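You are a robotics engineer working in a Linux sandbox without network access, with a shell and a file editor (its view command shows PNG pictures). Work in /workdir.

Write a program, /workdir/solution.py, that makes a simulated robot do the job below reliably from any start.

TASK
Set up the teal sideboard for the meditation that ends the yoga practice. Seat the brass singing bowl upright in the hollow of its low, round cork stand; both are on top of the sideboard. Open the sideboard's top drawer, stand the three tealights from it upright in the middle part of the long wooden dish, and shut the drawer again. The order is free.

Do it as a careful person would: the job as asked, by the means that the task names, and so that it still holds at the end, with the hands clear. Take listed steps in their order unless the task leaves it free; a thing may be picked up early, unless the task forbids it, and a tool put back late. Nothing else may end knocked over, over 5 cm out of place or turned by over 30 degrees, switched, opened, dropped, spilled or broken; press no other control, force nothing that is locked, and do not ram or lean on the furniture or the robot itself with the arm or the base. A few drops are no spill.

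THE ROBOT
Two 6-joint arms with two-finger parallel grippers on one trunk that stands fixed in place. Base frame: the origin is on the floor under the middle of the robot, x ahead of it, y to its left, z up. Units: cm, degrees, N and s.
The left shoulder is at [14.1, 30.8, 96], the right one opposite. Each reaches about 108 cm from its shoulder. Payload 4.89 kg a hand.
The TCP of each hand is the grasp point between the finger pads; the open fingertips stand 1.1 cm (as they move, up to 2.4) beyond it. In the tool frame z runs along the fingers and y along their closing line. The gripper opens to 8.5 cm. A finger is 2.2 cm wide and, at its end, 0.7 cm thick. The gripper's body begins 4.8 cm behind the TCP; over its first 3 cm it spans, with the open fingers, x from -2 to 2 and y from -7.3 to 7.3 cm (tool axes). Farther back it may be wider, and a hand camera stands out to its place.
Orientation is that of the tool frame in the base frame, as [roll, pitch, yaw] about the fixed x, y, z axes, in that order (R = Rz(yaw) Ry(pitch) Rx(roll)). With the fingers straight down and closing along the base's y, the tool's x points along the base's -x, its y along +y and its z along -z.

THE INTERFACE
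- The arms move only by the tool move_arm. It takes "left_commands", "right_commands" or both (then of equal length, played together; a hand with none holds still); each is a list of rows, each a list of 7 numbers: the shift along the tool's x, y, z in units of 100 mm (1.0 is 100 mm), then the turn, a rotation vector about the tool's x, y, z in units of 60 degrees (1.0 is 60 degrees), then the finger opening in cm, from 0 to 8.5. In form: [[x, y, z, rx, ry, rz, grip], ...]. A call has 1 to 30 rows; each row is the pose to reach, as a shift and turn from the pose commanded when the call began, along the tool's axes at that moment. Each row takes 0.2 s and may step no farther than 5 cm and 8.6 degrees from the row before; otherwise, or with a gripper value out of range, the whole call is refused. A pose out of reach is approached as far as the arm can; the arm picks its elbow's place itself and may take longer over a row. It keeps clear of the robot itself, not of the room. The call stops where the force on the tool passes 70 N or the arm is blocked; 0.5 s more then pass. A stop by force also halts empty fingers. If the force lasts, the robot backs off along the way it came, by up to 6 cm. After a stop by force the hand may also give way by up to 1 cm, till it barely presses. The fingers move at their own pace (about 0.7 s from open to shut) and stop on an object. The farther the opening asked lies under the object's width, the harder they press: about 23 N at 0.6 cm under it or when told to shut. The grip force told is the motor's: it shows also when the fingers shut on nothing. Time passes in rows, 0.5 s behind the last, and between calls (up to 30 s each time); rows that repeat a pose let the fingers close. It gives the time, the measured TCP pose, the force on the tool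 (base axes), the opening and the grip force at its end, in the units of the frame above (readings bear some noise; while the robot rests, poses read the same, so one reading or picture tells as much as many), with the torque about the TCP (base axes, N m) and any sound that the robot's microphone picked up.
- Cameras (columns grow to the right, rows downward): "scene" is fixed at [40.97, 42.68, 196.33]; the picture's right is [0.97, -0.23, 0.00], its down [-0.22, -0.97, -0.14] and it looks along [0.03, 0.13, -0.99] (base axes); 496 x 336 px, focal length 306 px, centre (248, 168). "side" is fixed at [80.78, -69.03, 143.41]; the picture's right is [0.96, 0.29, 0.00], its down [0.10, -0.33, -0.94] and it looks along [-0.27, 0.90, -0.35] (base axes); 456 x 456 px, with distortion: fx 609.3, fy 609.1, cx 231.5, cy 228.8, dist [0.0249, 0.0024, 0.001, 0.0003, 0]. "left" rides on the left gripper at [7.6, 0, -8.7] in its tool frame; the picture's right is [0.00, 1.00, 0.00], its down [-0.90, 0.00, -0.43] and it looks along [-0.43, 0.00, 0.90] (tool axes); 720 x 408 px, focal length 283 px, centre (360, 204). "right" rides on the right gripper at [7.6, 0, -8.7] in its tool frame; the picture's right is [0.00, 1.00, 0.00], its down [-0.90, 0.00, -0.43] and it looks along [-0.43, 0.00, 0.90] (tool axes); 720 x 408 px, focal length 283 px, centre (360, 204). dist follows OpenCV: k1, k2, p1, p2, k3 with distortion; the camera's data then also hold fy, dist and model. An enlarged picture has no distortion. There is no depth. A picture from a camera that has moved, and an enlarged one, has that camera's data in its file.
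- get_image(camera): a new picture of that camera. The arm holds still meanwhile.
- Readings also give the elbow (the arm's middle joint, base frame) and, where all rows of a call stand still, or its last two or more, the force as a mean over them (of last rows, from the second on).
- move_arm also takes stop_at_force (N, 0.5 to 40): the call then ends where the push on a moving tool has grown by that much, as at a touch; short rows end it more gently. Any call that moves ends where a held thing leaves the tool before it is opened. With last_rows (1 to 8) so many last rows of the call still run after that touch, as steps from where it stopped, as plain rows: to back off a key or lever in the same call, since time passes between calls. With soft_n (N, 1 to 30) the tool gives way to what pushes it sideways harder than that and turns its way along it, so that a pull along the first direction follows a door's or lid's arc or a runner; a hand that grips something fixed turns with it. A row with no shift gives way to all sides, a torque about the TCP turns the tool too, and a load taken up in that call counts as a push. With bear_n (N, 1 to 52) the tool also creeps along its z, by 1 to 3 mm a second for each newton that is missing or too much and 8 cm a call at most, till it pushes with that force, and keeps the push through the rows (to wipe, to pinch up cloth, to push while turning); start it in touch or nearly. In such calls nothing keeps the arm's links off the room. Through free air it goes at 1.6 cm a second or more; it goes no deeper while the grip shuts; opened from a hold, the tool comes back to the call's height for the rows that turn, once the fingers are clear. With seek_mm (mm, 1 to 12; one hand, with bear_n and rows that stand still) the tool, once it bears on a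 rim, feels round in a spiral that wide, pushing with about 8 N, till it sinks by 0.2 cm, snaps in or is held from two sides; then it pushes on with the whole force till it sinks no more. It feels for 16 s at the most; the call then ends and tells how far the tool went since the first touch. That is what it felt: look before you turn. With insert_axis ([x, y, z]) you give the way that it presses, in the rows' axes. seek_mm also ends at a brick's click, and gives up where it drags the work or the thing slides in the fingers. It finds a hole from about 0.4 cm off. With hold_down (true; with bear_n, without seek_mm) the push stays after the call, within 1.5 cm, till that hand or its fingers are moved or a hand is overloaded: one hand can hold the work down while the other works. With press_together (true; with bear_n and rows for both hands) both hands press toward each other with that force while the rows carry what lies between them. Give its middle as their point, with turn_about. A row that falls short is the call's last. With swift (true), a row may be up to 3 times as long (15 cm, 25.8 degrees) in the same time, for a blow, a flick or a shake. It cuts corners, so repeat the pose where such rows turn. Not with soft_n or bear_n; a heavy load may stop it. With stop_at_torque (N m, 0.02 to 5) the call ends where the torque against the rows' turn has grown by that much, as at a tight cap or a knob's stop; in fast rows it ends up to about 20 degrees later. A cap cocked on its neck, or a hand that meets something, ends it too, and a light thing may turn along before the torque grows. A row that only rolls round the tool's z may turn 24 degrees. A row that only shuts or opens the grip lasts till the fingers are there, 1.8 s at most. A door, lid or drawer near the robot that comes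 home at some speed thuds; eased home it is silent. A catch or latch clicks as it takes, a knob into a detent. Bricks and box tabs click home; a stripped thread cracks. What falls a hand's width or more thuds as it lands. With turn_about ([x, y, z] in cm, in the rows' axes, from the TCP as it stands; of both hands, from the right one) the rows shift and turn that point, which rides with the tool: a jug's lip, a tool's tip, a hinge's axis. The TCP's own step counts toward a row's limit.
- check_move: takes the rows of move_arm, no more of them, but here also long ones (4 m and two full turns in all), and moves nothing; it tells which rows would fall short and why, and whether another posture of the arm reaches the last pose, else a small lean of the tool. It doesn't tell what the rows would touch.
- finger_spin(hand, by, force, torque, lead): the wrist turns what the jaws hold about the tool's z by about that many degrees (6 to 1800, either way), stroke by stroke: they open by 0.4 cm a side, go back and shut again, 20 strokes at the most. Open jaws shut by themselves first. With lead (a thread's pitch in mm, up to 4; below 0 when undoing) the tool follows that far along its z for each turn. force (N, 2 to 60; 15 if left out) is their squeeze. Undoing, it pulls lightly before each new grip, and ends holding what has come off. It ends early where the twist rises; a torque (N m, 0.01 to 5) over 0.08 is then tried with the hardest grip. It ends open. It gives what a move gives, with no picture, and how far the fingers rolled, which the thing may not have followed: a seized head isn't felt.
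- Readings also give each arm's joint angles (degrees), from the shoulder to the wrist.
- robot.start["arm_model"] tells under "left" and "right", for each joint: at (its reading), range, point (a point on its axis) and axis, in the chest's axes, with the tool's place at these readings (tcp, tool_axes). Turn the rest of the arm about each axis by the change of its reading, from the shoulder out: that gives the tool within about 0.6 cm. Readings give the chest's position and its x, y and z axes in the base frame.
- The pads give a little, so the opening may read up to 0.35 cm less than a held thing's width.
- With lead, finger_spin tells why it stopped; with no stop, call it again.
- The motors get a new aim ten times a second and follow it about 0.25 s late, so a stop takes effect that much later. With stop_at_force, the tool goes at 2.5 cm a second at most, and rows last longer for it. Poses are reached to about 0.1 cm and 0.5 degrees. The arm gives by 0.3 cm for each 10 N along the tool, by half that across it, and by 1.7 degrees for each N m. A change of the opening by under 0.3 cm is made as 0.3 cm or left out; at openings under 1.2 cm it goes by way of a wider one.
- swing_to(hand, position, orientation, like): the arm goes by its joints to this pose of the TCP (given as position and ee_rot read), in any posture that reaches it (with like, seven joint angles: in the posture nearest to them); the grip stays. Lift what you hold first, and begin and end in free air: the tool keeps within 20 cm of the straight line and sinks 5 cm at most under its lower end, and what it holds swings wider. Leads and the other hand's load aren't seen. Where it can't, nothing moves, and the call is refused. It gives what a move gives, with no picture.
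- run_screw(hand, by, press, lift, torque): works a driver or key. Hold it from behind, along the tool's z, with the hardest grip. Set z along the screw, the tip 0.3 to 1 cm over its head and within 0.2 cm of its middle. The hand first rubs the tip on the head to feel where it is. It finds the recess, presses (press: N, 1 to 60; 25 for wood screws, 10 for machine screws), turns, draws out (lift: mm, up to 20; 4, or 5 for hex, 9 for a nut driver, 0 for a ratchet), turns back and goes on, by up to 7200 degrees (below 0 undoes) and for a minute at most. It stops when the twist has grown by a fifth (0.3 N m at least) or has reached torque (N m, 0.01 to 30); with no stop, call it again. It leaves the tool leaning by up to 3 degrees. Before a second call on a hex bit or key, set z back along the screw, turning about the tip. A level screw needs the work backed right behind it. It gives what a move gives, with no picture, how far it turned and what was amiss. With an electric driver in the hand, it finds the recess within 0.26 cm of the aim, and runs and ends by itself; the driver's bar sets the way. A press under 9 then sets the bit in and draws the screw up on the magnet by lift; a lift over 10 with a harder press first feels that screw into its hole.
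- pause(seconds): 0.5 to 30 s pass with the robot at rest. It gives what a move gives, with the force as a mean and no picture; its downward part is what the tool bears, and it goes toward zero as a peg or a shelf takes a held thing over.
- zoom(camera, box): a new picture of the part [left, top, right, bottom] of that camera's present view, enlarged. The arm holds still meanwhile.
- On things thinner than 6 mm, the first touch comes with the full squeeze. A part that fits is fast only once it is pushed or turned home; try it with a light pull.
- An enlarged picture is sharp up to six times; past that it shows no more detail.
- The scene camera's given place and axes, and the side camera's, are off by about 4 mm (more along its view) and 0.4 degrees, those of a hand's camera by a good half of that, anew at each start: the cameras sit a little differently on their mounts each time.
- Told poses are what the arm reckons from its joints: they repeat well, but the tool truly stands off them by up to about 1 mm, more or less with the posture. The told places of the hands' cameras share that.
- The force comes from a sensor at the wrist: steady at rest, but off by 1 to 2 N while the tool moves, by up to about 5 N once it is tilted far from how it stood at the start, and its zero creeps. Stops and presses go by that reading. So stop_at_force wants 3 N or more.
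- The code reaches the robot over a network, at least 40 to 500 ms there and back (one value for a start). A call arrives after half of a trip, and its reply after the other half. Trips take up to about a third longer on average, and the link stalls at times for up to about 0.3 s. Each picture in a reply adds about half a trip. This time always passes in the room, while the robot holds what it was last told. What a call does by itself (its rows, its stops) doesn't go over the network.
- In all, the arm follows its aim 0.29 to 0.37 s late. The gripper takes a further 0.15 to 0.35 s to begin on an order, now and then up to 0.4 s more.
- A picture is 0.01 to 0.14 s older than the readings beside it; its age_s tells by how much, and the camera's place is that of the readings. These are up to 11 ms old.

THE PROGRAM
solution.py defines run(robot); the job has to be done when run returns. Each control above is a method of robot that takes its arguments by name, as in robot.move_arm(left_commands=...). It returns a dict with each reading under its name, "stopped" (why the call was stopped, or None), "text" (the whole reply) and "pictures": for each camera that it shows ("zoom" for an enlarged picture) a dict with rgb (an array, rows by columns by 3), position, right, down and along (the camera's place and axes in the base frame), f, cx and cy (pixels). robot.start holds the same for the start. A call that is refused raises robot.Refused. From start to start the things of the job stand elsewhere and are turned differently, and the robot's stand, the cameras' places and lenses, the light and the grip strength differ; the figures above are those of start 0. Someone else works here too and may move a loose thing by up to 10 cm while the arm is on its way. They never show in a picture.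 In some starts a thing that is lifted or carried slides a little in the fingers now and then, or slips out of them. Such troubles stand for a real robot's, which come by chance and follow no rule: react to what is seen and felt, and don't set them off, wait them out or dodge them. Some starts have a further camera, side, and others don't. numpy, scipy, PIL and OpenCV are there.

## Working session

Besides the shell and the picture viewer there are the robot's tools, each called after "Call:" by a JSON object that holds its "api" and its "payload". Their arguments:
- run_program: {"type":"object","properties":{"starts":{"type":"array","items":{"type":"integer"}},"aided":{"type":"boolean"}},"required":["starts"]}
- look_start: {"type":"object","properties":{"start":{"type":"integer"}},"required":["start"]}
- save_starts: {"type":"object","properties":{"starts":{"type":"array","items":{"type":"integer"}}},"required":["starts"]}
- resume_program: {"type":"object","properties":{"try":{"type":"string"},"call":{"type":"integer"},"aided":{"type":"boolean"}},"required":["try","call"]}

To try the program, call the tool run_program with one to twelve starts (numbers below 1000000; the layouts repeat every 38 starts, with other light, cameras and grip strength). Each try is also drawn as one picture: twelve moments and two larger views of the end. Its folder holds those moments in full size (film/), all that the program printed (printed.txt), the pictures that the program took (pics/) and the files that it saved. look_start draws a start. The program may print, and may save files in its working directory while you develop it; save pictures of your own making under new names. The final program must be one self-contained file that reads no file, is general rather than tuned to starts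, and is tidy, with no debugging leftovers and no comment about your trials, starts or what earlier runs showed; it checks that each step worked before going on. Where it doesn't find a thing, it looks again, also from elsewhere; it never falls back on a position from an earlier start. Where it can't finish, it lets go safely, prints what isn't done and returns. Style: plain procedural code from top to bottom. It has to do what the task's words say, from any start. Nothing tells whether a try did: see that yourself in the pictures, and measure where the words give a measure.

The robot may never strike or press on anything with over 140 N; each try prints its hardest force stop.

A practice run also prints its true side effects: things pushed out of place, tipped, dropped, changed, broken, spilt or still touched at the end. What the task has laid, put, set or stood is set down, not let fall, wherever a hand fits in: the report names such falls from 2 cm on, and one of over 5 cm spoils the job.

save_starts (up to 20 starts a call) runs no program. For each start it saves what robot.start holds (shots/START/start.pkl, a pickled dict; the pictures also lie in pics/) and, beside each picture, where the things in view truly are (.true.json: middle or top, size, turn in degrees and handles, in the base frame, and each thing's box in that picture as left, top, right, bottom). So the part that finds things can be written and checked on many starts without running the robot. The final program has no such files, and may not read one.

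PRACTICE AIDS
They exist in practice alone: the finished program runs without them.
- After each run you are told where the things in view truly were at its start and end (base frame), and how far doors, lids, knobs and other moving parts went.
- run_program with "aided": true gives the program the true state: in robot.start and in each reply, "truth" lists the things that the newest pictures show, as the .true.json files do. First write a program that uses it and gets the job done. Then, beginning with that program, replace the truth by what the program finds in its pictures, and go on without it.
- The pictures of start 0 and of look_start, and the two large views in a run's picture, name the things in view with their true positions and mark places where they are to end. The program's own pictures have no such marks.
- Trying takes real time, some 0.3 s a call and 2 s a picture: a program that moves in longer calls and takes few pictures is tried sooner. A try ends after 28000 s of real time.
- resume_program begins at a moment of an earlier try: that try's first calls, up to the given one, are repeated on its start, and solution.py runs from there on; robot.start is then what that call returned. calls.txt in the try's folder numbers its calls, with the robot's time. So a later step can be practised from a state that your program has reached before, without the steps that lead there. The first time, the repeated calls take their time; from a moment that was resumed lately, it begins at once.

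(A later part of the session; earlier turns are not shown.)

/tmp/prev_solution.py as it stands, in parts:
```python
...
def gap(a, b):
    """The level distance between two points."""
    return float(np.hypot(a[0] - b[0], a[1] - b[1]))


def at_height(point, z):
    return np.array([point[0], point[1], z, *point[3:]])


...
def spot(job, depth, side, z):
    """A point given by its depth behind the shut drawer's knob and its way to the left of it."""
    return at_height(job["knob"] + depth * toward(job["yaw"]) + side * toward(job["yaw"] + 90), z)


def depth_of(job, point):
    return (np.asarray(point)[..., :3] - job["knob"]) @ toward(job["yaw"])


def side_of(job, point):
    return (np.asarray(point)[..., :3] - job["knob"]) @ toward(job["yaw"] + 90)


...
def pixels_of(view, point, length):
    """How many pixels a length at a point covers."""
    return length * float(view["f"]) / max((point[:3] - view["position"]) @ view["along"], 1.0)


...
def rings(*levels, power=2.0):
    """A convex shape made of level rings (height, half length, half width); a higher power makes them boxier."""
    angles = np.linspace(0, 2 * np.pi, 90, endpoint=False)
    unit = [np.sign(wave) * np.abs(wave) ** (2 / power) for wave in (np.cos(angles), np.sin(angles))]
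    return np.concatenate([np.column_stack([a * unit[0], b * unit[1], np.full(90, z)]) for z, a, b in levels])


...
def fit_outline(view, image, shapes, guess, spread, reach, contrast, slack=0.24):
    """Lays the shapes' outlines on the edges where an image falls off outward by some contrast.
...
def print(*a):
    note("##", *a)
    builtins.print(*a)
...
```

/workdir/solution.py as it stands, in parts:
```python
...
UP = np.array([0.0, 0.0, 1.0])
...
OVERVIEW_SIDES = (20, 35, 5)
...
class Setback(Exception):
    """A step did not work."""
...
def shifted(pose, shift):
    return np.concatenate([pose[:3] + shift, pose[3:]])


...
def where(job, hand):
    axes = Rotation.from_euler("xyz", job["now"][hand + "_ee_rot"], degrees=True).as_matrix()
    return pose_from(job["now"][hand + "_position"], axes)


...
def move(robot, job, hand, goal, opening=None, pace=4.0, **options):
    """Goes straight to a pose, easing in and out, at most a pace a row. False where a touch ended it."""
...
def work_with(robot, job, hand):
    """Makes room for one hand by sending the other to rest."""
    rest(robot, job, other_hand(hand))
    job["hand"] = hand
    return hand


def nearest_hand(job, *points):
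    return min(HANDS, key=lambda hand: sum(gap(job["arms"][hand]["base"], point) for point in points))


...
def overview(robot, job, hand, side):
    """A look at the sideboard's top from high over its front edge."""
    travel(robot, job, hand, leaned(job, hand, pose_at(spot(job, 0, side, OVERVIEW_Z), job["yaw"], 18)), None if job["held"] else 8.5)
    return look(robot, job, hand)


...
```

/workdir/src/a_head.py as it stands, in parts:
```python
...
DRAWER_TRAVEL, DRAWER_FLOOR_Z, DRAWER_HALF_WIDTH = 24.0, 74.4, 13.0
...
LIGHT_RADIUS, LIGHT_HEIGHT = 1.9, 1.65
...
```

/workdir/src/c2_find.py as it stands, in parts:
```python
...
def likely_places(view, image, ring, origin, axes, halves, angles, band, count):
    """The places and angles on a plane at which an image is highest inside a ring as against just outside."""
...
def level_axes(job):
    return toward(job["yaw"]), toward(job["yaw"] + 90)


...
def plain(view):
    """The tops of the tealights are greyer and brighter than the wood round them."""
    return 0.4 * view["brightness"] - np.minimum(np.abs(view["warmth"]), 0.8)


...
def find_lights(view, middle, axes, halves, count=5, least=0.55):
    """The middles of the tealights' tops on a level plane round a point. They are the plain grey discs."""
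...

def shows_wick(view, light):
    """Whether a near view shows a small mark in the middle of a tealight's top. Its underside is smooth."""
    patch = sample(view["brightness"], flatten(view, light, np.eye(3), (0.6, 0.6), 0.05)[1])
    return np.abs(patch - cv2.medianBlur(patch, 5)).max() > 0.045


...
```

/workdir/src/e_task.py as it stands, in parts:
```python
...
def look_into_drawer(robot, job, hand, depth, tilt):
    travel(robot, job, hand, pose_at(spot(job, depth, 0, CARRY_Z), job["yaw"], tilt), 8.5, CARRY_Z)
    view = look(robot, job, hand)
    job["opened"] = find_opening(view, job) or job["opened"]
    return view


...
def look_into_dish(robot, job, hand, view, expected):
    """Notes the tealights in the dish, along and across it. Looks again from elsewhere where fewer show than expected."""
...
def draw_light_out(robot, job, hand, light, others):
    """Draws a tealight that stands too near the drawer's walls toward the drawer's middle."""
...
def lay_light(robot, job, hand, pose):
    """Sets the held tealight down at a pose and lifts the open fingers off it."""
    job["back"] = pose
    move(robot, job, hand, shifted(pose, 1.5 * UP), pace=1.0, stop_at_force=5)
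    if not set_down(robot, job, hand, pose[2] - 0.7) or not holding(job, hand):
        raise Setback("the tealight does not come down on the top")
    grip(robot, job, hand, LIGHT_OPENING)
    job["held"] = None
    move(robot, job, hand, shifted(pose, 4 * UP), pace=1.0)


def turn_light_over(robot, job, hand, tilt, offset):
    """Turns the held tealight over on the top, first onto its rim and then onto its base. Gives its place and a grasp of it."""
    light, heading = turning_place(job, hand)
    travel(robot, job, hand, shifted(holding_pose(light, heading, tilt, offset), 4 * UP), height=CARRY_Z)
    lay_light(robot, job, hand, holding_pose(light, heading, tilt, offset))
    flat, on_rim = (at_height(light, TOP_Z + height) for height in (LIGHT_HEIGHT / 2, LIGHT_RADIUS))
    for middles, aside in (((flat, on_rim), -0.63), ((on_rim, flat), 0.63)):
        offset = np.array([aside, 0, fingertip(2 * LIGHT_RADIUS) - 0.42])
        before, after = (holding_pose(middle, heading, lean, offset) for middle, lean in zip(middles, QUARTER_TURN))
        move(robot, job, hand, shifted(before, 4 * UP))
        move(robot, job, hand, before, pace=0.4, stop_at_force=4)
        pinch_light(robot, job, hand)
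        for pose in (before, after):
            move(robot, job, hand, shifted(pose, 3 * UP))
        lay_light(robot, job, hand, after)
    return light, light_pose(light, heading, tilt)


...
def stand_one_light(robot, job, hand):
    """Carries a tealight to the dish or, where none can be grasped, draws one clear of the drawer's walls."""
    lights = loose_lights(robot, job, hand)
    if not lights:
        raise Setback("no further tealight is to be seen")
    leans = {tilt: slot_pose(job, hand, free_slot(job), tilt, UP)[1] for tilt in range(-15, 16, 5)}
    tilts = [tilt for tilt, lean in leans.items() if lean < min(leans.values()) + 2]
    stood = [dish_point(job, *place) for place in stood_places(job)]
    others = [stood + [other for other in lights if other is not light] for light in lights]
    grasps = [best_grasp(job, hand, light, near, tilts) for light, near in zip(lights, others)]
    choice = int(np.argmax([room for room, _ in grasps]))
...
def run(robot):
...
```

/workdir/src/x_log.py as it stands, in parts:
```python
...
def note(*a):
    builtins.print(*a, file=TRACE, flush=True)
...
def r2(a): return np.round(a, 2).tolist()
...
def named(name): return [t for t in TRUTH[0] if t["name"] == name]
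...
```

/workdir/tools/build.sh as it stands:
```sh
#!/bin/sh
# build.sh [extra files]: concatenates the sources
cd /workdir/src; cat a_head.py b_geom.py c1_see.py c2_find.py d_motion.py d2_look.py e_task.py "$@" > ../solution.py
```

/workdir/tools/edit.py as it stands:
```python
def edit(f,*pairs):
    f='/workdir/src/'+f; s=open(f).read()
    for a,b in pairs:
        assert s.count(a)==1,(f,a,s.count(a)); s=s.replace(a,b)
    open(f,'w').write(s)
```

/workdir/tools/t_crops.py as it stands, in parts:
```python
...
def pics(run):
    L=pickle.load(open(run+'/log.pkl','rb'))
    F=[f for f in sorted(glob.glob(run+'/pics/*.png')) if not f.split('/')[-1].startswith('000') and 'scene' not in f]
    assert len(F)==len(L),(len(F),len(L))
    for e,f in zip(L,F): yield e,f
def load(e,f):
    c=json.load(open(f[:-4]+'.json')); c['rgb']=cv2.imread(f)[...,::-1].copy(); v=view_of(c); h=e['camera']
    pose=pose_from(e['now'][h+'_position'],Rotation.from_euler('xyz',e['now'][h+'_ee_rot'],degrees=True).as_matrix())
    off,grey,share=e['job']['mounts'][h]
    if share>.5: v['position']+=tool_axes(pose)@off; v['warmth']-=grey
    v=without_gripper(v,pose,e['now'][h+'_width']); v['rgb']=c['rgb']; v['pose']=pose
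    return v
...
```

View /tmp/flat.png

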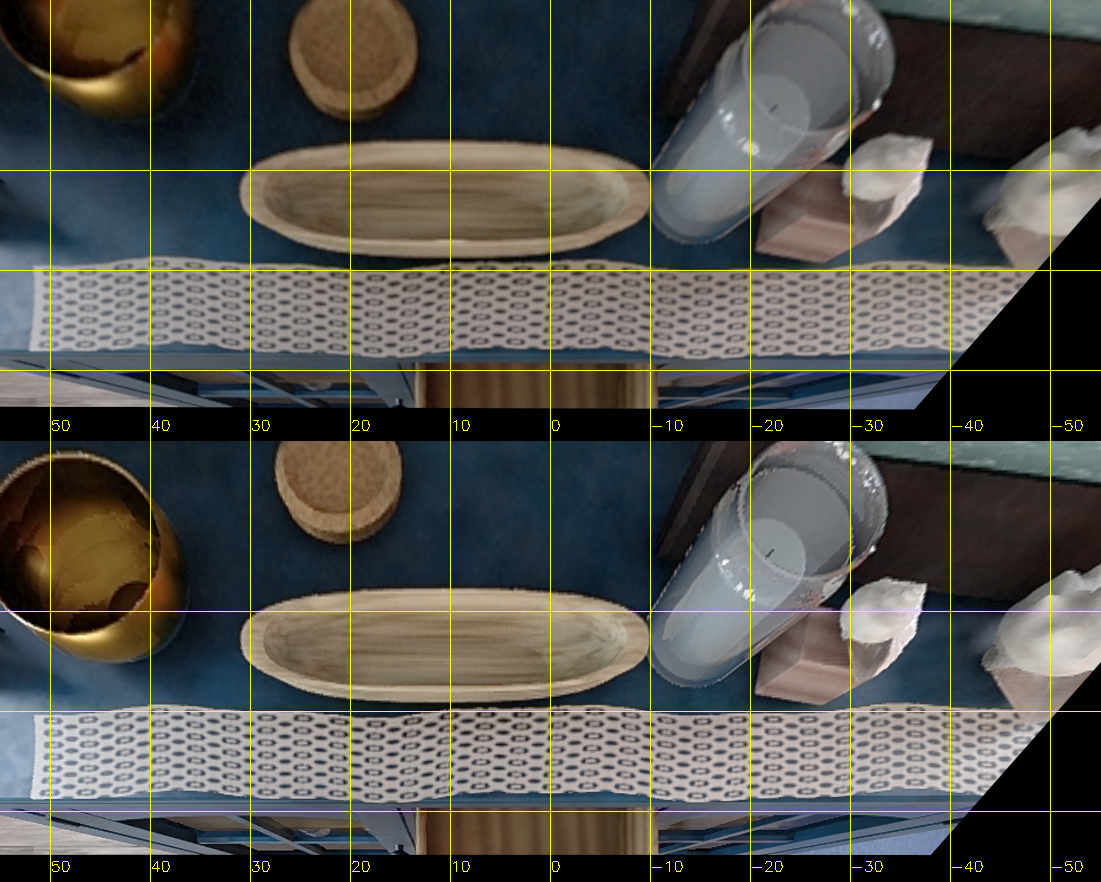

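```bash
cd /workdir && python3 - <<'E'
import sys; sys.path.insert(0,'tools')
from edit import edit
edit('e_task.py',
('''    """Sets the held tealight down at a pose and lifts the open fingers off it."""''','''    """Sets the held tealight down at a pose. The open fingers stay round it, so that it cannot roll away."""'''),
('''    move(robot, job, hand, shifted(pose, 4 * UP), pace=1.0)


def turn''','''    move(robot, job, hand, shifted(pose, 0.8 * UP))


def turn'''),
('''        move(robot, job, hand, shifted(before, 4 * UP))
''','''        move(robot, job, hand, shifted(before, 0.8 * UP))
'''))
E
cat > src/x_flip.py <<'E'

# ================= forced flip
_take_light = take_light
FLIPS = [0]
def take_light(robot, job, hand, light, pose):
    job["dropped"] = True
    offset, toppled = _take_light(robot, job, hand, light, pose)
    FLIPS[0] += 1
    note("   TOPPLED", toppled)
    return offset, toppled or FLIPS[0] == 1
E
tools/build.sh x_log.py x_flip.py; python3 -c "import ast;ast.parse(open('solution.py').read())"
```

```text
(no output)
```

Call:
{"api": "run_program", "payload": {"starts": [114,115], "aided": true}}

```text
start 114: the program ran to its end; ended at 661 s after 271 calls; force stops 0; side effects: none; picture: runs/034_start114/film.png
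truly, at the start (base frame, cm): singing bowl middle [44.5, 81.3, 94.7], turned -45.0 degrees; bowl ring top [67.7, 75.8, 91.3], turned 18.0 degrees; top drawer of the sideboard middle [69.3, 48.2, 78.3], slid to 0.0 (shut 0.0, open 24.0); long dish top [62.0, 55.7, 91.3], turned -45.0 degrees; ink flower tile middle [29.8, 92.7, 98.7], turned -77.0 degrees; cork lid middle [36.4, 101.5, 126.6], turned -45.0 degrees; tall glass jar middle [36.4, 101.5, 107.7], turned -45.0 degrees; blue speckled glass ball middle [36.4, 101.5, 133.9], turned -45.0 degrees; carved stopper middle [14.1, 120.2, 102.1], turned -45.0 degrees
truly, at the end (base frame, cm): singing bowl middle [64.8, 72.8, 95.6], turned -40.0 degrees; bowl ring top [64.8, 72.8, 91.3], turned 17.0 degrees; top drawer of the sideboard middle [69.3, 48.2, 78.3], slid to 0.0 (shut 0.0, open 24.0); tealight middle [57.6, 60.0, 92.1], turned -74.0 degrees; long dish top [62.0, 55.7, 91.3], turned -45.0 degrees; tealight middle [62.0, 55.7, 92.1], turned 160.0 degrees; tealight middle [66.1, 51.4, 92.1], turned 91.0 degrees; long wooden dish middle [62.0, 55.7, 93.0], turned -45.0 degrees
truly, parts that move: top drawer of the sideboard slides from 0 (shut) to 240 (open) mm: 0 at the start, 0 to 240 on the way, 0 at the end; second drawer of the sideboard slides from 0 (shut) to 240 (open) mm: 0 at the start, 0 to 0 on the way, 0 at the end; middle drawer of the sideboard slides from 0 (shut) to 240 (open) mm: 0 at the start, 0 to 0 on the way, 0 at the end; left glass door of the sideboard turns from 0 (shut) to 105 (open) degrees: 0 at the start, 0 to 0 on the way, 0 at the end; right glass door of the sideboard turns from 0 (shut) to 105 (open) degrees: 0 at the start, 0 to 0 on the way, 0 at the end
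Setback: the tealight is still upside down.

start 115: the program ran to its end; ended at 613 s after 256 calls; force stops 0; side effects: none; picture: runs/034_start115/film.png
truly, at the start (base frame, cm): singing bowl middle [79.0, 26.0, 94.7], turned -90.0 degrees; bowl ring top [88.8, 8.2, 91.3], turned 111.0 degrees; top drawer of the sideboard middle [73.1, -15.0, 78.3], slid to 0.0 (shut 0.0, open 24.0); long dish top [73.2, -4.5, 91.3], turned -90.0 degrees; lace runner middle [64.8, -17.3, 90.5], its own corners [[60.4, 36.9, 90.6], [59.9, -71.0, 90.6], [68.4, -71.5, 90.6], [68.8, 36.5, 90.6]], 100% lying open; candle glass middle [76.2, -29.2, 98.0], turned -90.0 degrees; round white shell middle [72.0, -39.8, 99.9], turned -165.0 degrees; pale blue candle middle [76.2, -29.2, 96.6], turned -90.0 degrees; long wooden dish middle [73.2, -4.5, 93.0], turned -90.0 degrees; small wooden plinth middle [72.5, -39.2, 93.6], turned -100.0 degrees; sailboat picture in the dark frame middle [88.5, -47.0, 107.8], turned -97.0 degrees
truly, at the end (base frame, cm): singing bowl middle [86.9, 8.2, 95.7], turned -85.0 degrees; bowl ring top [86.9, 8.2, 91.3], turned 110.0 degrees; top drawer of the sideboard middle [73.1, -15.0, 78.3], slid to 0.0 (shut 0.0, open 24.0); tealight middle [73.1, 1.7, 92.1], turned 30.0 degrees; long dish top [73.2, -4.5, 91.3], turned -90.0 degrees; tealight middle [73.3, -4.3, 92.1], turned 113.0 degrees; tealight middle [73.2, -10.4, 92.1], turned 19.0 degrees; white conch shell middle [72.7, -60.3, 96.8], turned -145.0 degrees; carved stopper middle [85.0, 75.0, 102.1], turned -90.0 degrees; ink flower tile middle [76.6, 44.5, 98.7], turned -122.0 degrees; cork lid middle [87.5, 46.0, 126.6], turned -90.0 degrees; round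 white shell middle [72.0, -39.8, 99.9], turned -165.0 degrees; blue speckled glass ball middle [87.5, 46.0, 133.9], turned -90.0 degrees
truly, parts that move: top drawer of the sideboard slides from 0 (shut) to 240 (open) mm: 0 at the start, 0 to 240 on the way, 0 at the end; second drawer of the sideboard slides from 0 (shut) to 240 (open) mm: 0 at the start, 0 to 0 on the way, 0 at the end; middle drawer of the sideboard slides from 0 (shut) to 240 (open) mm: 0 at the start, 0 to 0 on the way, 0 at the end; left glass door of the sideboard turns from 0 (shut) to 105 (open) degrees: 0 at the start, 0 to 0 on the way, 0 at the end; right glass door of the sideboard turns from 0 (shut) to 105 (open) degrees: 0 at the start, 0 to 0 on the way, 0 at the end
Setback: the tealight is still upside down.
```

```bash
cd /workdir && for r in 114 115; do grep -n -E "TOPPLED|##" runs/034_start$r/trace.txt; done; awk '/TOPPLED/{c++} c==1' runs/034_start115/trace.txt | cut -c1-190; grep -E "F lights" runs/034_start11[45]/trace.txt | sed 's/.*true//' | grep -v ', 0)\]$' | head
```

```text
51:   TOPPLED False
90:   TOPPLED True
91:## Setback: the tealight is still upside down.
120:   TOPPLED False
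163:   TOPPLED False
200:   TOPPLED True
240:   TOPPLED False
47:   TOPPLED False
86:   TOPPLED True
87:## Setback: the tealight is still upside down.
114:   TOPPLED False
156:   TOPPLED False
192:   TOPPLED True
230:   TOPPLED False
   TOPPLED False
34 t 99.7 r 16 [47.59, -14.22, 100.01, 90.2, 10.0, -0.5] uv (-11.45, 0.75) F [0.6, 0.1, 0.2] w 3.8 {} 
35 t 103.7 r 16 [51.04, -14.95, 99.94, 0.3, 10.0, -0.1] uv (-8.0, 0.02) F [0.5, 0.1, -0.3] w 3.8 {} 
36 t 107.7 r 16 [55.02, -26.13, 100.04, -90.0, 9.8, 0.0] uv (-4.02, -11.16) F [-0.2, 0.3, -0.2] w 3.8 {} 
37 t 109.6 r 5 [62.25, -26.07, 99.99, -90.0, 9.8, 0.0] uv (3.21, -11.09) F [0.0, 0.1, 0.5] w 3.8 {} 
38 t 111.4 r 5 [62.26, -26.05, 97.27, -90.0, 10.2, 0.2] uv (3.22, -11.07) F [0.3, 0.4, 0.7] w 3.8 {} 
39 t 113.2 r 4 [62.19, -26.11, 94.76, -90.5, 10.2, 0.1] uv (3.15, -11.13) F [-0.3, 0.7, 0.5] w 3.8 {'stop_at_force': 5} 
40 t 116.7 r 16 [62.2, -26.1, 93.24, -90.5, 10.2, 0.1] uv (3.16, -11.12) F [-0.1, -0.1, 2.7] w 3.8 {'stop_at_force': 3.5} stopped in row 14 (right hand): the force on the tool changed by as 
41 t 118.3 r 2 [62.2, -26.1, 93.21, -90.5, 10.2, 0.1] uv (3.16, -11.12) F [0.4, 0.1, 0.9] w 5.05 {} 
42 t 120.0 r 4 [62.28, -26.1, 94.03, -90.0, 9.8, -0.1] uv (3.24, -11.12) F [0.1, -0.4, 0.0] w 5.05 {} 
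43 t 123.2 r 12 [62.27, -27.42, 93.8, -89.8, -49.8, 0.0] uv (3.23, -12.44) F [0.8, 0.9, 1.8] w 5.05 {} 
44 t 124.8 r 4 [62.22, -27.43, 93.01, -90.3, -50.1, -0.2] uv (3.18, -12.45) F [1.0, 0.7, 1.1] w 5.05 {'stop_at_force': 4} 
45 t 126.6 r 2 [62.22, -27.43, 93.01, -90.3, -50.1, -0.2] uv (3.18, -12.45) F [1.0, 1.0, 1.3] w 3.76 {} 
46 t 128.2 r 4 [62.19, -27.43, 96.0, -90.3, -50.1, -0.2] uv (3.15, -12.45) F [1.2, 0.8, 0.9] w 3.76 {} 
47 t 132.2 r 16 [62.26, -24.69, 96.44, -89.9, 40.2, 0.0] uv (3.22, -9.71) F [-1.2, 0.3, 0.3] w 3.76 {} 
48 t 133.7 r 3 [62.28, -24.67, 94.93, -89.9, 40.2, -0.1] uv (3.24, -9.69) F [-1.0, 0.2, 0.7] w 3.76 {'stop_at_force': 5} 
49 t 137.1 r 16 [62.28, -24.67, 93.48, -89.9, 40.2, 0.0] uv (3.24, -9.69) F [-0.4, 0.5, 1.9] w 3.76 {'stop_at_force': 3.5} stopped in row 14 (right hand): the force on the tool changed by as
50 t 138.7 r 2 [62.28, -24.66, 93.48, -89.9, 40.2, 0.0] uv (3.24, -9.68) F [-1.2, 0.3, 1.2] w 5.05 {} 
51 t 140.3 r 4 [62.22, -24.8, 94.14, -90.1, 39.5, 0.3] uv (3.18, -9.82) F [-1.4, 0.8, 0.0] w 5.05 {} 
52 t 144.3 r 16 [62.24, -28.24, 94.0, -90.6, -49.7, -0.3] uv (3.2, -13.26) F [0.8, 1.1, 1.0] w 5.05 {} 
53 t 145.9 r 4 [62.22, -28.21, 93.1, -89.5, -50.0, 0.3] uv (3.18, -13.23) F [1.5, 0.6, 1.7] w 5.05 {'stop_at_force': 4} 
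54 t 147.8 r 2 [62.23, -28.22, 93.1, -89.5, -50.0, 0.3] uv (3.19, -13.24) F [1.4, 0.9, 1.8] w 3.76 {} 
55 t 149.4 r 4 [62.26, -28.22, 96.11, -90.4, -50.0, -0.2] uv (3.22, -13.24) F [0.9, 0.4, 1.3] w 3.76 {} 
56 t 153.4 r 16 [62.22, -25.66, 96.12, -90.2, 39.9, 0.1] uv (3.18, -10.68) F [-1.0, 0.6, 0.0] w 3.76 {} 
57 t 154.8 r 3 [62.23, -25.72, 94.68, -89.7, 39.9, 0.0] uv (3.19, -10.74) F [-1.2, 0.6, 0.6] w 3.76 {'stop_at_force': 5} 
58 t 157.9 r 16 [62.19, -25.71, 93.49, -89.7, 40.0, -0.0] uv (3.15, -10.73) F [-1.6, 0.8, 2.9] w 3.76 {'stop_at_force': 3.5} stopped in row 12 (right hand): the force on the tool changed by 
59 t 159.5 r 2 [62.21, -25.73, 93.41, -89.7, 40.0, -0.1] uv (3.17, -10.75) F [-1.3, 1.1, 0.5] w 5.05 {} 
60 t 161.1 r 4 [62.29, -25.69, 93.97, -90.2, 40.0, -0.1] uv (3.25, -10.71) F [-1.0, 0.2, 0.5] w 5.05 {} 
61 t 163.1 r 6 [62.29, -25.67, 99.98, -90.2, 39.9, 0.0] uv (3.25, -10.69) F [-1.1, 0.3, -0.1] w 5.05 {} 
62 t 165.6 r 8 [62.21, -26.13, 103.21, -90.1, 10.2, 0.1] uv (3.17, -11.15) F [0.1, 0.1, 0.3] w 5.05 {} 
63 t 169.0 r 12 [62.23, -26.12, 96.73, -90.1, 9.8, -0.1] uv (3.19, -11.14) F [0.0, 0.5, 0.6] w 5.05 {'stop_at_force': 5} 
64 look light_near/take_light
   F lights [[62.16, -26.39, 92.15]] ERR [[-0.04, 0.01]] true [([62.2, -26.4, 91.4], 180), ([44.1, -24.6, 75.3], 0)]
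65 t 170.5 r 2 [62.14, -26.13, 95.62, -89.7, 10.1, 0.0] uv (3.1, -11.15) F [0.1, 0.0, 0.6] w 5.05 {'stop_at_force': 5} 
66 t 173.5 r 11 [62.15, -26.05, 93.21, -90.3, 10.1, 0.0] uv (3.11, -11.07) F [0.1, -0.1, 0.7] w 5.05 {'stop_at_force': 4} 
67 look light_near/take_light
   F lights [[62.14, -26.4, 92.15]] ERR [[-0.06, -0.0]] true [([62.2, -26.4, 91.4], 180), ([44.1, -24.6, 75.3], 0)]
68 t 176.1 r 2 [62.15, -26.05, 93.22, -90.2, 10.1, 0.0] uv (3.11, -11.07) F [0.1, 0.1, 0.6] w 3.76 {} 
69 t 178.1 r 6 [62.17, -26.08, 99.97, -90.2, 10.1, 0.0] uv (3.13, -11.1) F [0.4, 0.6, -0.1] w 3.76 {} 
 []
 [([68.1, 33.5, 91.3], 180)]
 [([57.6, 60.0, 92.1], 0), ([68.1, 33.5, 91.3], 180)]
 []
 [([68.1, 33.5, 91.3], 180)]
 [([57.6, 60.0, 92.1], 0), ([68.1, 33.5, 91.3], 180)]
 [([68.1, 33.5, 91.3], 180)]
 []
 [([62.2, -26.4, 91.4], 178)]
 []
```

```bash
cd /workdir && cat > tools/t_rim.py <<'E'
exec(open('/workdir/tools/t_crops.py').read().split("if __name__")[0])
import os
from multiprocessing import Pool
def find_rolled(view, middle, axes, halves):
    shape = rings((-LIGHT_HEIGHT / 2, LIGHT_RADIUS, LIGHT_RADIUS), (LIGHT_HEIGHT / 2, LIGHT_RADIUS, LIGHT_RADIUS))[:, ::-1]
    image = IMG(view)
    places = likely_places(view, image, rings((0, LIGHT_HEIGHT / 2, LIGHT_RADIUS), power=6), middle + 1.2 * UP, axes, halves, np.arange(0, 180, 15.0), 0.6, 3)
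    fits = [fit_outline(view, image, [shape], shifted(place, -1.2 * UP), [1, 1, 0, 10, 0, 0], np.clip(pixels_of(view, place, 0.6), 4, 25), 0.12) for place in places]
    return sorted(fits, key=lambda fit: -fit[2])
IMG={'plain':plain,'bright':lambda v:v['brightness'],'mix':lambda v:v['brightness']-np.minimum(np.abs(v['warmth']),0.8)}[sys.argv[1]]
def one(run):
    out=[]
    for e,f in pics(run):
        if not e['tag'].startswith('look_into_drawer'): continue
        T=[t for t in e['truth'] if t['name']=='tealight' and t['centre'][2]<80]
        if any(abs(t['tilt']-90)>30 for t in T): continue
        v=load(e,f); job=e['job']
        F=find_rolled(v,spot(job,17.5-job['opened'],0,DRAWER_FLOOR_Z+LIGHT_RADIUS),level_axes(job),(12,DRAWER_HALF_WIDTH-1))
        out.append((run[5:],e['call'],[(np.round([depth_of(job,t['centre']),side_of(job,t['centre'])],1).tolist()) for t in T],[(np.round([depth_of(job,s),side_of(job,s),s[3]-job['yaw']],1).tolist(),round(float(a),2),round(float(b),2)) for s,a,b in F[:2]]))
    return out[:6]
if __name__=='__main__':
    runs=[r for a in sys.argv[2:] for r in sorted(glob.glob(a)) if os.path.exists(r+'/log.pkl')]
    for r in sum(Pool(2).map(one,runs),[]): print(*r)
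E
for m in plain bright mix; do echo $m; python3 tools/t_rim.py $m 'runs/031*' 'runs/034*' 'runs/033_start307'; done
```

```text
plain
031_start110 223 [[-8.2, 4.6]] [([-8.2, 4.6, 37.3], 1.0, 0.93), ([-12.2, 5.2, 85.2], 1.0, 0.49)]
031_start110 231 [[-8.2, 4.6]] [([-8.2, 4.6, 35.8], 1.0, 0.83), ([-12.4, 5.4, 90.8], 1.0, 0.37)]
031_start110 241 [[-9.9, 7.0]] [([-9.9, 7.1, 38.1], 1.0, 0.92), ([-5.5, -3.5, 88.2], 1.0, 0.51)]
031_start110 249 [[-9.9, 7.0]] [([-9.9, 7.1, 36.7], 1.0, 0.94), ([-14.3, 5.1, 92.7], 1.0, 0.41)]
031_start111 158 [[-6.7, -4.8]] [([-6.7, -5.0, 124.5], 1.0, 0.95), ([-16.6, 4.9, 90.7], 1.0, 0.18)]
031_start111 255 [[-6.7, -4.8]] [([-6.7, -5.2, 113.6], 1.0, 0.8), ([-15.6, 5.0, 91.6], 1.0, 0.21)]
031_start111 265 [[-7.0, -5.0]] [([-6.9, -5.3, 116.6], 1.0, 0.85), ([-16.2, 4.9, 98.6], 1.0, 0.0)]
031_start111 273 [[-7.0, -5.0]] [([-7.0, -5.2, 124.7], 1.0, 0.98), ([-14.5, 5.1, 100.8], 1.0, 0.0)]
031_start111 275 [[-7.0, -5.0]] [([-6.9, -5.4, 105.3], 1.0, 0.8), ([-15.1, 12.2, 5.7], 1.0, 0.36)]
031_start111 287 [[-7.0, -5.0]] [([-7.0, -5.2, 124.6], 1.0, 0.95), ([-13.4, 5.5, 99.9], 1.0, 0.0)]
034_start114 144 [] [([-15.8, 2.8, 104.4], 1.0, 0.28), ([-6.8, -3.1, 88.4], 1.0, 0.22)]
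034_start114 146 [] [([-16.9, -5.4, -2.6], 1.0, 0.37), ([-16.9, -9.3, -3.3], 1.0, 0.29)]
034_start115 136 [] [([-15.4, 5.2, 93.1], 1.0, 0.47), ([-2.7, -3.2, 86.9], 0.56, 0.45)]
034_start115 138 [] [([-17.4, -8.2, -6.7], 1.0, 0.28), ([-15.7, -2.1, 14.0], 1.0, 0.25)]
033_start307 125 [] [([-4.8, -3.3, 86.9], 1.0, 0.36), ([-15.7, 5.3, 100.1], 1.0, 0.19)]
033_start307 127 [] [([-16.1, -9.2, -6.9], 1.0, 0.26), ([-14.5, 3.9, 0.0], 1.0, 0.0)]
bright
031_start110 223 [[-8.2, 4.6]] [([-8.2, 4.6, 36.0], 1.0, 1.0), ([-16.2, -10.1, 100.3], 1.0, 0.62)]
031_start110 231 [[-8.2, 4.6]] [([-8.2, 4.6, 35.3], 1.0, 0.96), ([-16.1, 2.4, 92.5], 1.0, 0.68)]
031_start110 241 [[-9.9, 7.0]] [([-10.0, 7.1, 36.0], 1.0, 0.99), ([-16.1, 2.5, 94.3], 1.0, 0.72)]
031_start110 249 [[-9.9, 7.0]] [([-9.9, 7.1, 34.9], 1.0, 0.98), ([-13.8, 8.9, 96.1], 1.0, 0.51)]
031_start111 158 [[-6.7, -4.8]] [([-6.7, -4.9, 125.1], 1.0, 1.0), ([-16.2, 5.0, 90.4], 1.0, 0.63)]
031_start111 255 [[-6.7, -4.8]] [([-6.7, -5.0, 125.6], 1.0, 1.0), ([-16.6, -9.9, 100.8], 1.0, 0.52)]
031_start111 265 [[-7.0, -5.0]] [([-7.0, -5.1, 126.0], 1.0, 1.0), ([-16.4, 4.9, 91.6], 1.0, 0.48)]
031_start111 273 [[-7.0, -5.0]] [([-7.0, -5.2, 125.3], 1.0, 1.0), ([-16.5, -10.1, 94.0], 1.0, 0.59)]
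031_start111 275 [[-7.0, -5.0]] [([-7.5, -5.5, 103.8], 1.0, 0.58), ([3.2, 9.2, 94.2], 1.0, 0.47)]
031_start111 287 [[-7.0, -5.0]] [([-7.0, -5.1, 124.9], 1.0, 1.0), ([-16.5, 5.2, 97.7], 1.0, 0.64)]
034_start114 144 [] [([-15.7, -9.9, 92.0], 1.0, 0.63), ([-15.8, 2.6, 92.6], 1.0, 0.63)]
034_start114 146 [] [([-16.9, -5.9, -1.8], 1.0, 0.37), ([-16.8, -8.8, 4.0], 1.0, 0.29)]
034_start115 136 [] [([-3.2, -3.1, 88.1], 0.71, 0.66), ([-16.1, 2.6, 92.6], 1.0, 0.65)]
034_start115 138 [] [([2.9, 9.9, 87.0], 1.0, 0.79), ([3.2, -8.2, 82.5], 1.0, 0.53)]
033_start307 125 [] [([-15.5, 2.5, 91.1], 1.0, 0.58), ([-15.3, -10.0, 92.5], 1.0, 0.52)]
033_start307 127 [] [([3.9, 9.7, 94.3], 1.0, 0.71), ([-16.1, -7.0, -5.7], 1.0, 0.3)]
mix
031_start110 223 [[-8.2, 4.6]] [([-8.2, 4.6, 36.4], 1.0, 0.99), ([-12.6, 5.1, 85.0], 1.0, 0.77)]
031_start110 231 [[-8.2, 4.6]] [([-8.2, 4.6, 35.7], 1.0, 0.9), ([-15.6, 4.9, 82.0], 1.0, 0.71)]
031_start110 241 [[-9.9, 7.0]] [([-9.9, 7.1, 37.1], 1.0, 0.95), ([-4.7, -3.5, 90.8], 0.74, 0.74)]
031_start110 249 [[-9.9, 7.0]] [([-9.9, 7.1, 36.3], 1.0, 0.95), ([-14.3, 5.1, 90.7], 1.0, 0.66)]
031_start111 158 [[-6.7, -4.8]] [([-6.7, -4.9, 124.9], 1.0, 1.0), ([-16.2, 5.0, 92.3], 1.0, 0.65)]
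031_start111 255 [[-6.7, -4.8]] [([-6.7, -5.0, 125.0], 1.0, 1.0), ([-15.7, 5.0, 92.4], 1.0, 0.56)]
031_start111 265 [[-7.0, -5.0]] [([-7.0, -5.1, 126.0], 1.0, 1.0), ([-16.4, 5.0, 91.9], 1.0, 0.55)]
031_start111 273 [[-7.0, -5.0]] [([-7.0, -5.2, 125.1], 1.0, 1.0), ([-15.8, 5.0, 91.5], 1.0, 0.6)]
031_start111 275 [[-7.0, -5.0]] [([-6.9, -5.4, 106.3], 1.0, 0.8), ([-15.1, 4.1, 2.3], 1.0, 0.63)]
031_start111 287 [[-7.0, -5.0]] [([-7.0, -5.2, 124.8], 1.0, 1.0), ([-16.6, 5.2, 97.4], 1.0, 0.75)]
034_start114 144 [] [([-15.8, 2.6, 92.1], 1.0, 0.74), ([-6.8, -3.1, 86.8], 1.0, 0.52)]
034_start114 146 [] [([-16.9, -5.6, -1.0], 1.0, 0.46), ([-14.5, 4.2, 3.2], 1.0, 0.43)]
034_start115 136 [] [([-3.4, -3.1, 87.0], 0.74, 0.72), ([-15.4, 5.2, 93.9], 1.0, 0.66)]
034_start115 138 [] [([-15.3, -2.0, -3.4], 1.0, 0.36), ([-15.7, 4.1, 12.0], 1.0, 0.31)]
033_start307 125 [] [([-4.1, -3.3, 89.1], 0.83, 0.8), ([-15.6, 2.6, 90.9], 1.0, 0.77)]
033_start307 127 [] [([-13.3, 4.2, 1.9], 1.0, 0.64), ([-16.1, -6.9, -5.1], 1.0, 0.3)]
```

```bash
cd /workdir && cat > tools/t_rim2.py <<'E'
exec(open('/workdir/tools/t_rim.py').read().split("def one")[0])
def one(run):
    out=[]
    try: P=list(pics(run))
    except Exception: return out
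    for e,f in P:
        if not e['tag'].startswith('look_into_drawer'): continue
        T=[t for t in e['truth'] if t['name']=='tealight' and t['centre'][2]<80]
        v=load(e,f); job=e['job']; mid=spot(job,17.5-job['opened'],0,DRAWER_FLOOR_Z+LIGHT_RADIUS)
        if round(v['pose'][4])>0: continue
        F=find_rolled(v,mid,level_axes(job),(12,DRAWER_HALF_WIDTH-1))
        flat=find_lights(v,at_height(mid,DRAWER_FLOOR_Z+LIGHT_HEIGHT),level_axes(job),(12,12),5,0.8)
        for s,a,b in F:
            t=min(T,key=lambda t:gap(t['centre'],s)) if T else None
            kind=round(t['tilt']/90)*90 if t and gap(t['centre'],s)<2 else -1
            out.append((kind,round(float(b),2),run[5:],e['call'],any(gap(l,s)<2 for l in flat),round(float(a),2)))
    return out
if __name__=='__main__':
    runs=[r for a in sys.argv[2:] for r in sorted(glob.glob(a)) if os.path.exists(r+'/log.pkl')]
    R=sum(Pool(2).map(one,runs),[])
    for k in (-1,0,180,90):
        S=sorted([r for r in R if r[0]==k],key=lambda r:-r[1])
        print(k,len(S),[r[1:] for r in (S[:8] if k!=90 else S)])
E
python3 tools/t_rim2.py plain 'runs/026*' 'runs/029*' 'runs/03*'
```

```text
-1 272 [(0.71, '033_start313', 79, False, 0.82), (0.66, '029_start104', 67, False, 0.7), (0.63, '029_start93', 101, False, 0.71), (0.63, '034_start115', 103, False, 0.75), (0.62, '029_start104', 93, False, 1.0), (0.6, '034_start115', 114, False, 1.0), (0.59, '031_start110', 206, False, 1.0), (0.59, '034_start115', 81, False, 0.64)]
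0 351 [(0.93, '029_start93', 90, True, 0.69), (0.72, '030_start113', 46, True, 1.0), (0.71, '033_start312', 24, True, 1.0), (0.7, '029_start102', 21, True, 1.0), (0.7, '030_start76', 23, True, 1.0), (0.7, '031_start108', 54, True, 1.0), (0.7, '031_start108', 81, True, 1.0), (0.69, '029_start102', 44, True, 1.0)]
180 20 [(0.96, '031_start102', 369, False, 0.48), (0.92, '031_start102', 329, False, 0.48), (0.89, '031_start102', 343, False, 0.44), (0.88, '031_start102', 271, False, 0.42), (0.88, '031_start102', 282, False, 0.42), (0.88, '031_start102', 293, False, 0.41), (0.88, '031_start102', 356, False, 0.41), (0.61, '031_start111', 103, True, 1.0)]
90 17 [(1.0, '031_start102', 41, False, 1.0), (1.0, '031_start102', 59, False, 1.0), (1.0, '031_start102', 67, False, 1.0), (0.99, '031_start102', 49, False, 1.0), (0.98, '031_start111', 273, False, 1.0), (0.97, '031_start102', 86, False, 1.0), (0.96, '031_start102', 78, False, 1.0), (0.95, '031_start111', 158, False, 1.0), (0.95, '031_start111', 287, False, 1.0), (0.94, '031_start110', 249, False, 1.0), (0.93, '031_start110', 223, False, 1.0), (0.92, '031_start110', 241, False, 1.0), (0.87, '031_start111', 297, False, 1.0), (0.86, '031_start111', 307, False, 1.0), (0.85, '031_start111', 265, False, 1.0), (0.83, '031_start110', 231, False, 1.0), (0.8, '031_start111', 255, False, 1.0)]
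```

```bash
cd /workdir && python3 - <<'E'
import sys; sys.path.insert(0,'tools')
from edit import edit
edit('c2_find.py',('''def shows_wick(view, light):''','''def find_rolled_light(view, job):
    """The highest point of a tealight that stands on its rim in the drawer; None if none does."""
    image, middle = plain(view), spot(job, 17.5 - job["opened"], 0, DRAWER_FLOOR_Z + 3.1)
    shape = rings(*[(end * LIGHT_HEIGHT / 2, LIGHT_RADIUS, LIGHT_RADIUS) for end in (-1, 1)])[:, ::-1] + (LIGHT_RADIUS - 3.1) * UP
    band = rings((0, LIGHT_HEIGHT / 2, LIGHT_RADIUS), power=6)
    for place in likely_places(view, image, band, middle, level_axes(job), (12, DRAWER_HALF_WIDTH - 1), np.arange(0, 180, 15.0), 0.6, 3):
        state, shown, share = fit_outline(view, image, [shape], place, [1, 1, 0, 10, 0, 0], 7, 0.12)
        if shown * share > 0.77:
            return at_height(state[:3], DRAWER_FLOOR_Z + 2 * LIGHT_RADIUS)
    return None


def shows_wick(view, light):'''))
edit('e_task.py',
('''    """Carries a tealight to the dish or, where none can be grasped, draws one clear of the drawer's walls."""
''','''    """Carries a tealight to the dish or, where none can be grasped, draws one clear of the drawer's walls or off its rim."""
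    rolled = find_rolled_light(look_into_drawer(robot, job, hand, -12, -25), job) if job["dropped"] else None
    if rolled is not None:
        return draw_light_out(robot, job, hand, rolled, [])
'''))
E
cat > src/x_drop2.py <<'E'

# ================= forced high drops of tealights
_send2 = send
DROP = {"n": 0, "count": 0, "last": None, "seed": None}
PLANS = [(0, 9), (1, 3), (1, 8), (2, 3), (0, 12)]
def send(robot, job, hand, rows, **options):
    if DROP["seed"] is None: DROP["seed"] = int(abs(robot.start["pictures"]["scene"]["position"][0]) * 100)
    if job["held"] != "light":
        DROP["count"] = 0; DROP["last"] = None
        return _send2(robot, job, hand, rows, **options)
    if DROP["last"] is None:
        DROP["last"] = where(job, hand)[2] < 85 and len(job["slots"]) >= DROP["n"]
    n = DROP["count"]; DROP["count"] += 1
    at, row = PLANS[(DROP["seed"] + DROP["n"]) % len(PLANS)]
    if DROP["last"] and n == at:
        DROP["n"] += 1
        keep = rows[0][6]; row = min(row, len(rows) - 1)
        rows = [r if i < row else r[:6] + [4.8] for i, r in enumerate(rows)][:row + 4]
        rows += [rows[-1]] * 3
        _send2(robot, job, hand, rows)
        _send2(robot, job, hand, [[0.0] * 6 + [keep]] * 2)
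        note("## FORCED DROP light", at, row, r2(where(job, hand)[:3]))
        raise Setback("dropped")
    return _send2(robot, job, hand, rows, **options)
_take_light, _rolled = take_light, find_rolled_light
def take_light(*a):
    r = _take_light(*a); note("   TOPPLED", r[1]); return r
def find_rolled_light(*a):
    r = _rolled(*a); note("   F rolled", None if r is None else r2(r), [(t["centre"], t["tilt"]) for t in named("tealight")]); return r
def seat_bowl(robot, job): job["seated"] = True
def inspect(robot, job):
    hand = work_with(robot, job, nearest_hand(job, job["dish"], job["stand"]))
    look_into_dish(robot, job, hand, overview(robot, job, hand, OVERVIEW_SIDES[0]), 3)
E
tools/build.sh x_log.py x_drop2.py; python3 -c "import ast;ast.parse(open('solution.py').read())"
```

```text
(no output)
```

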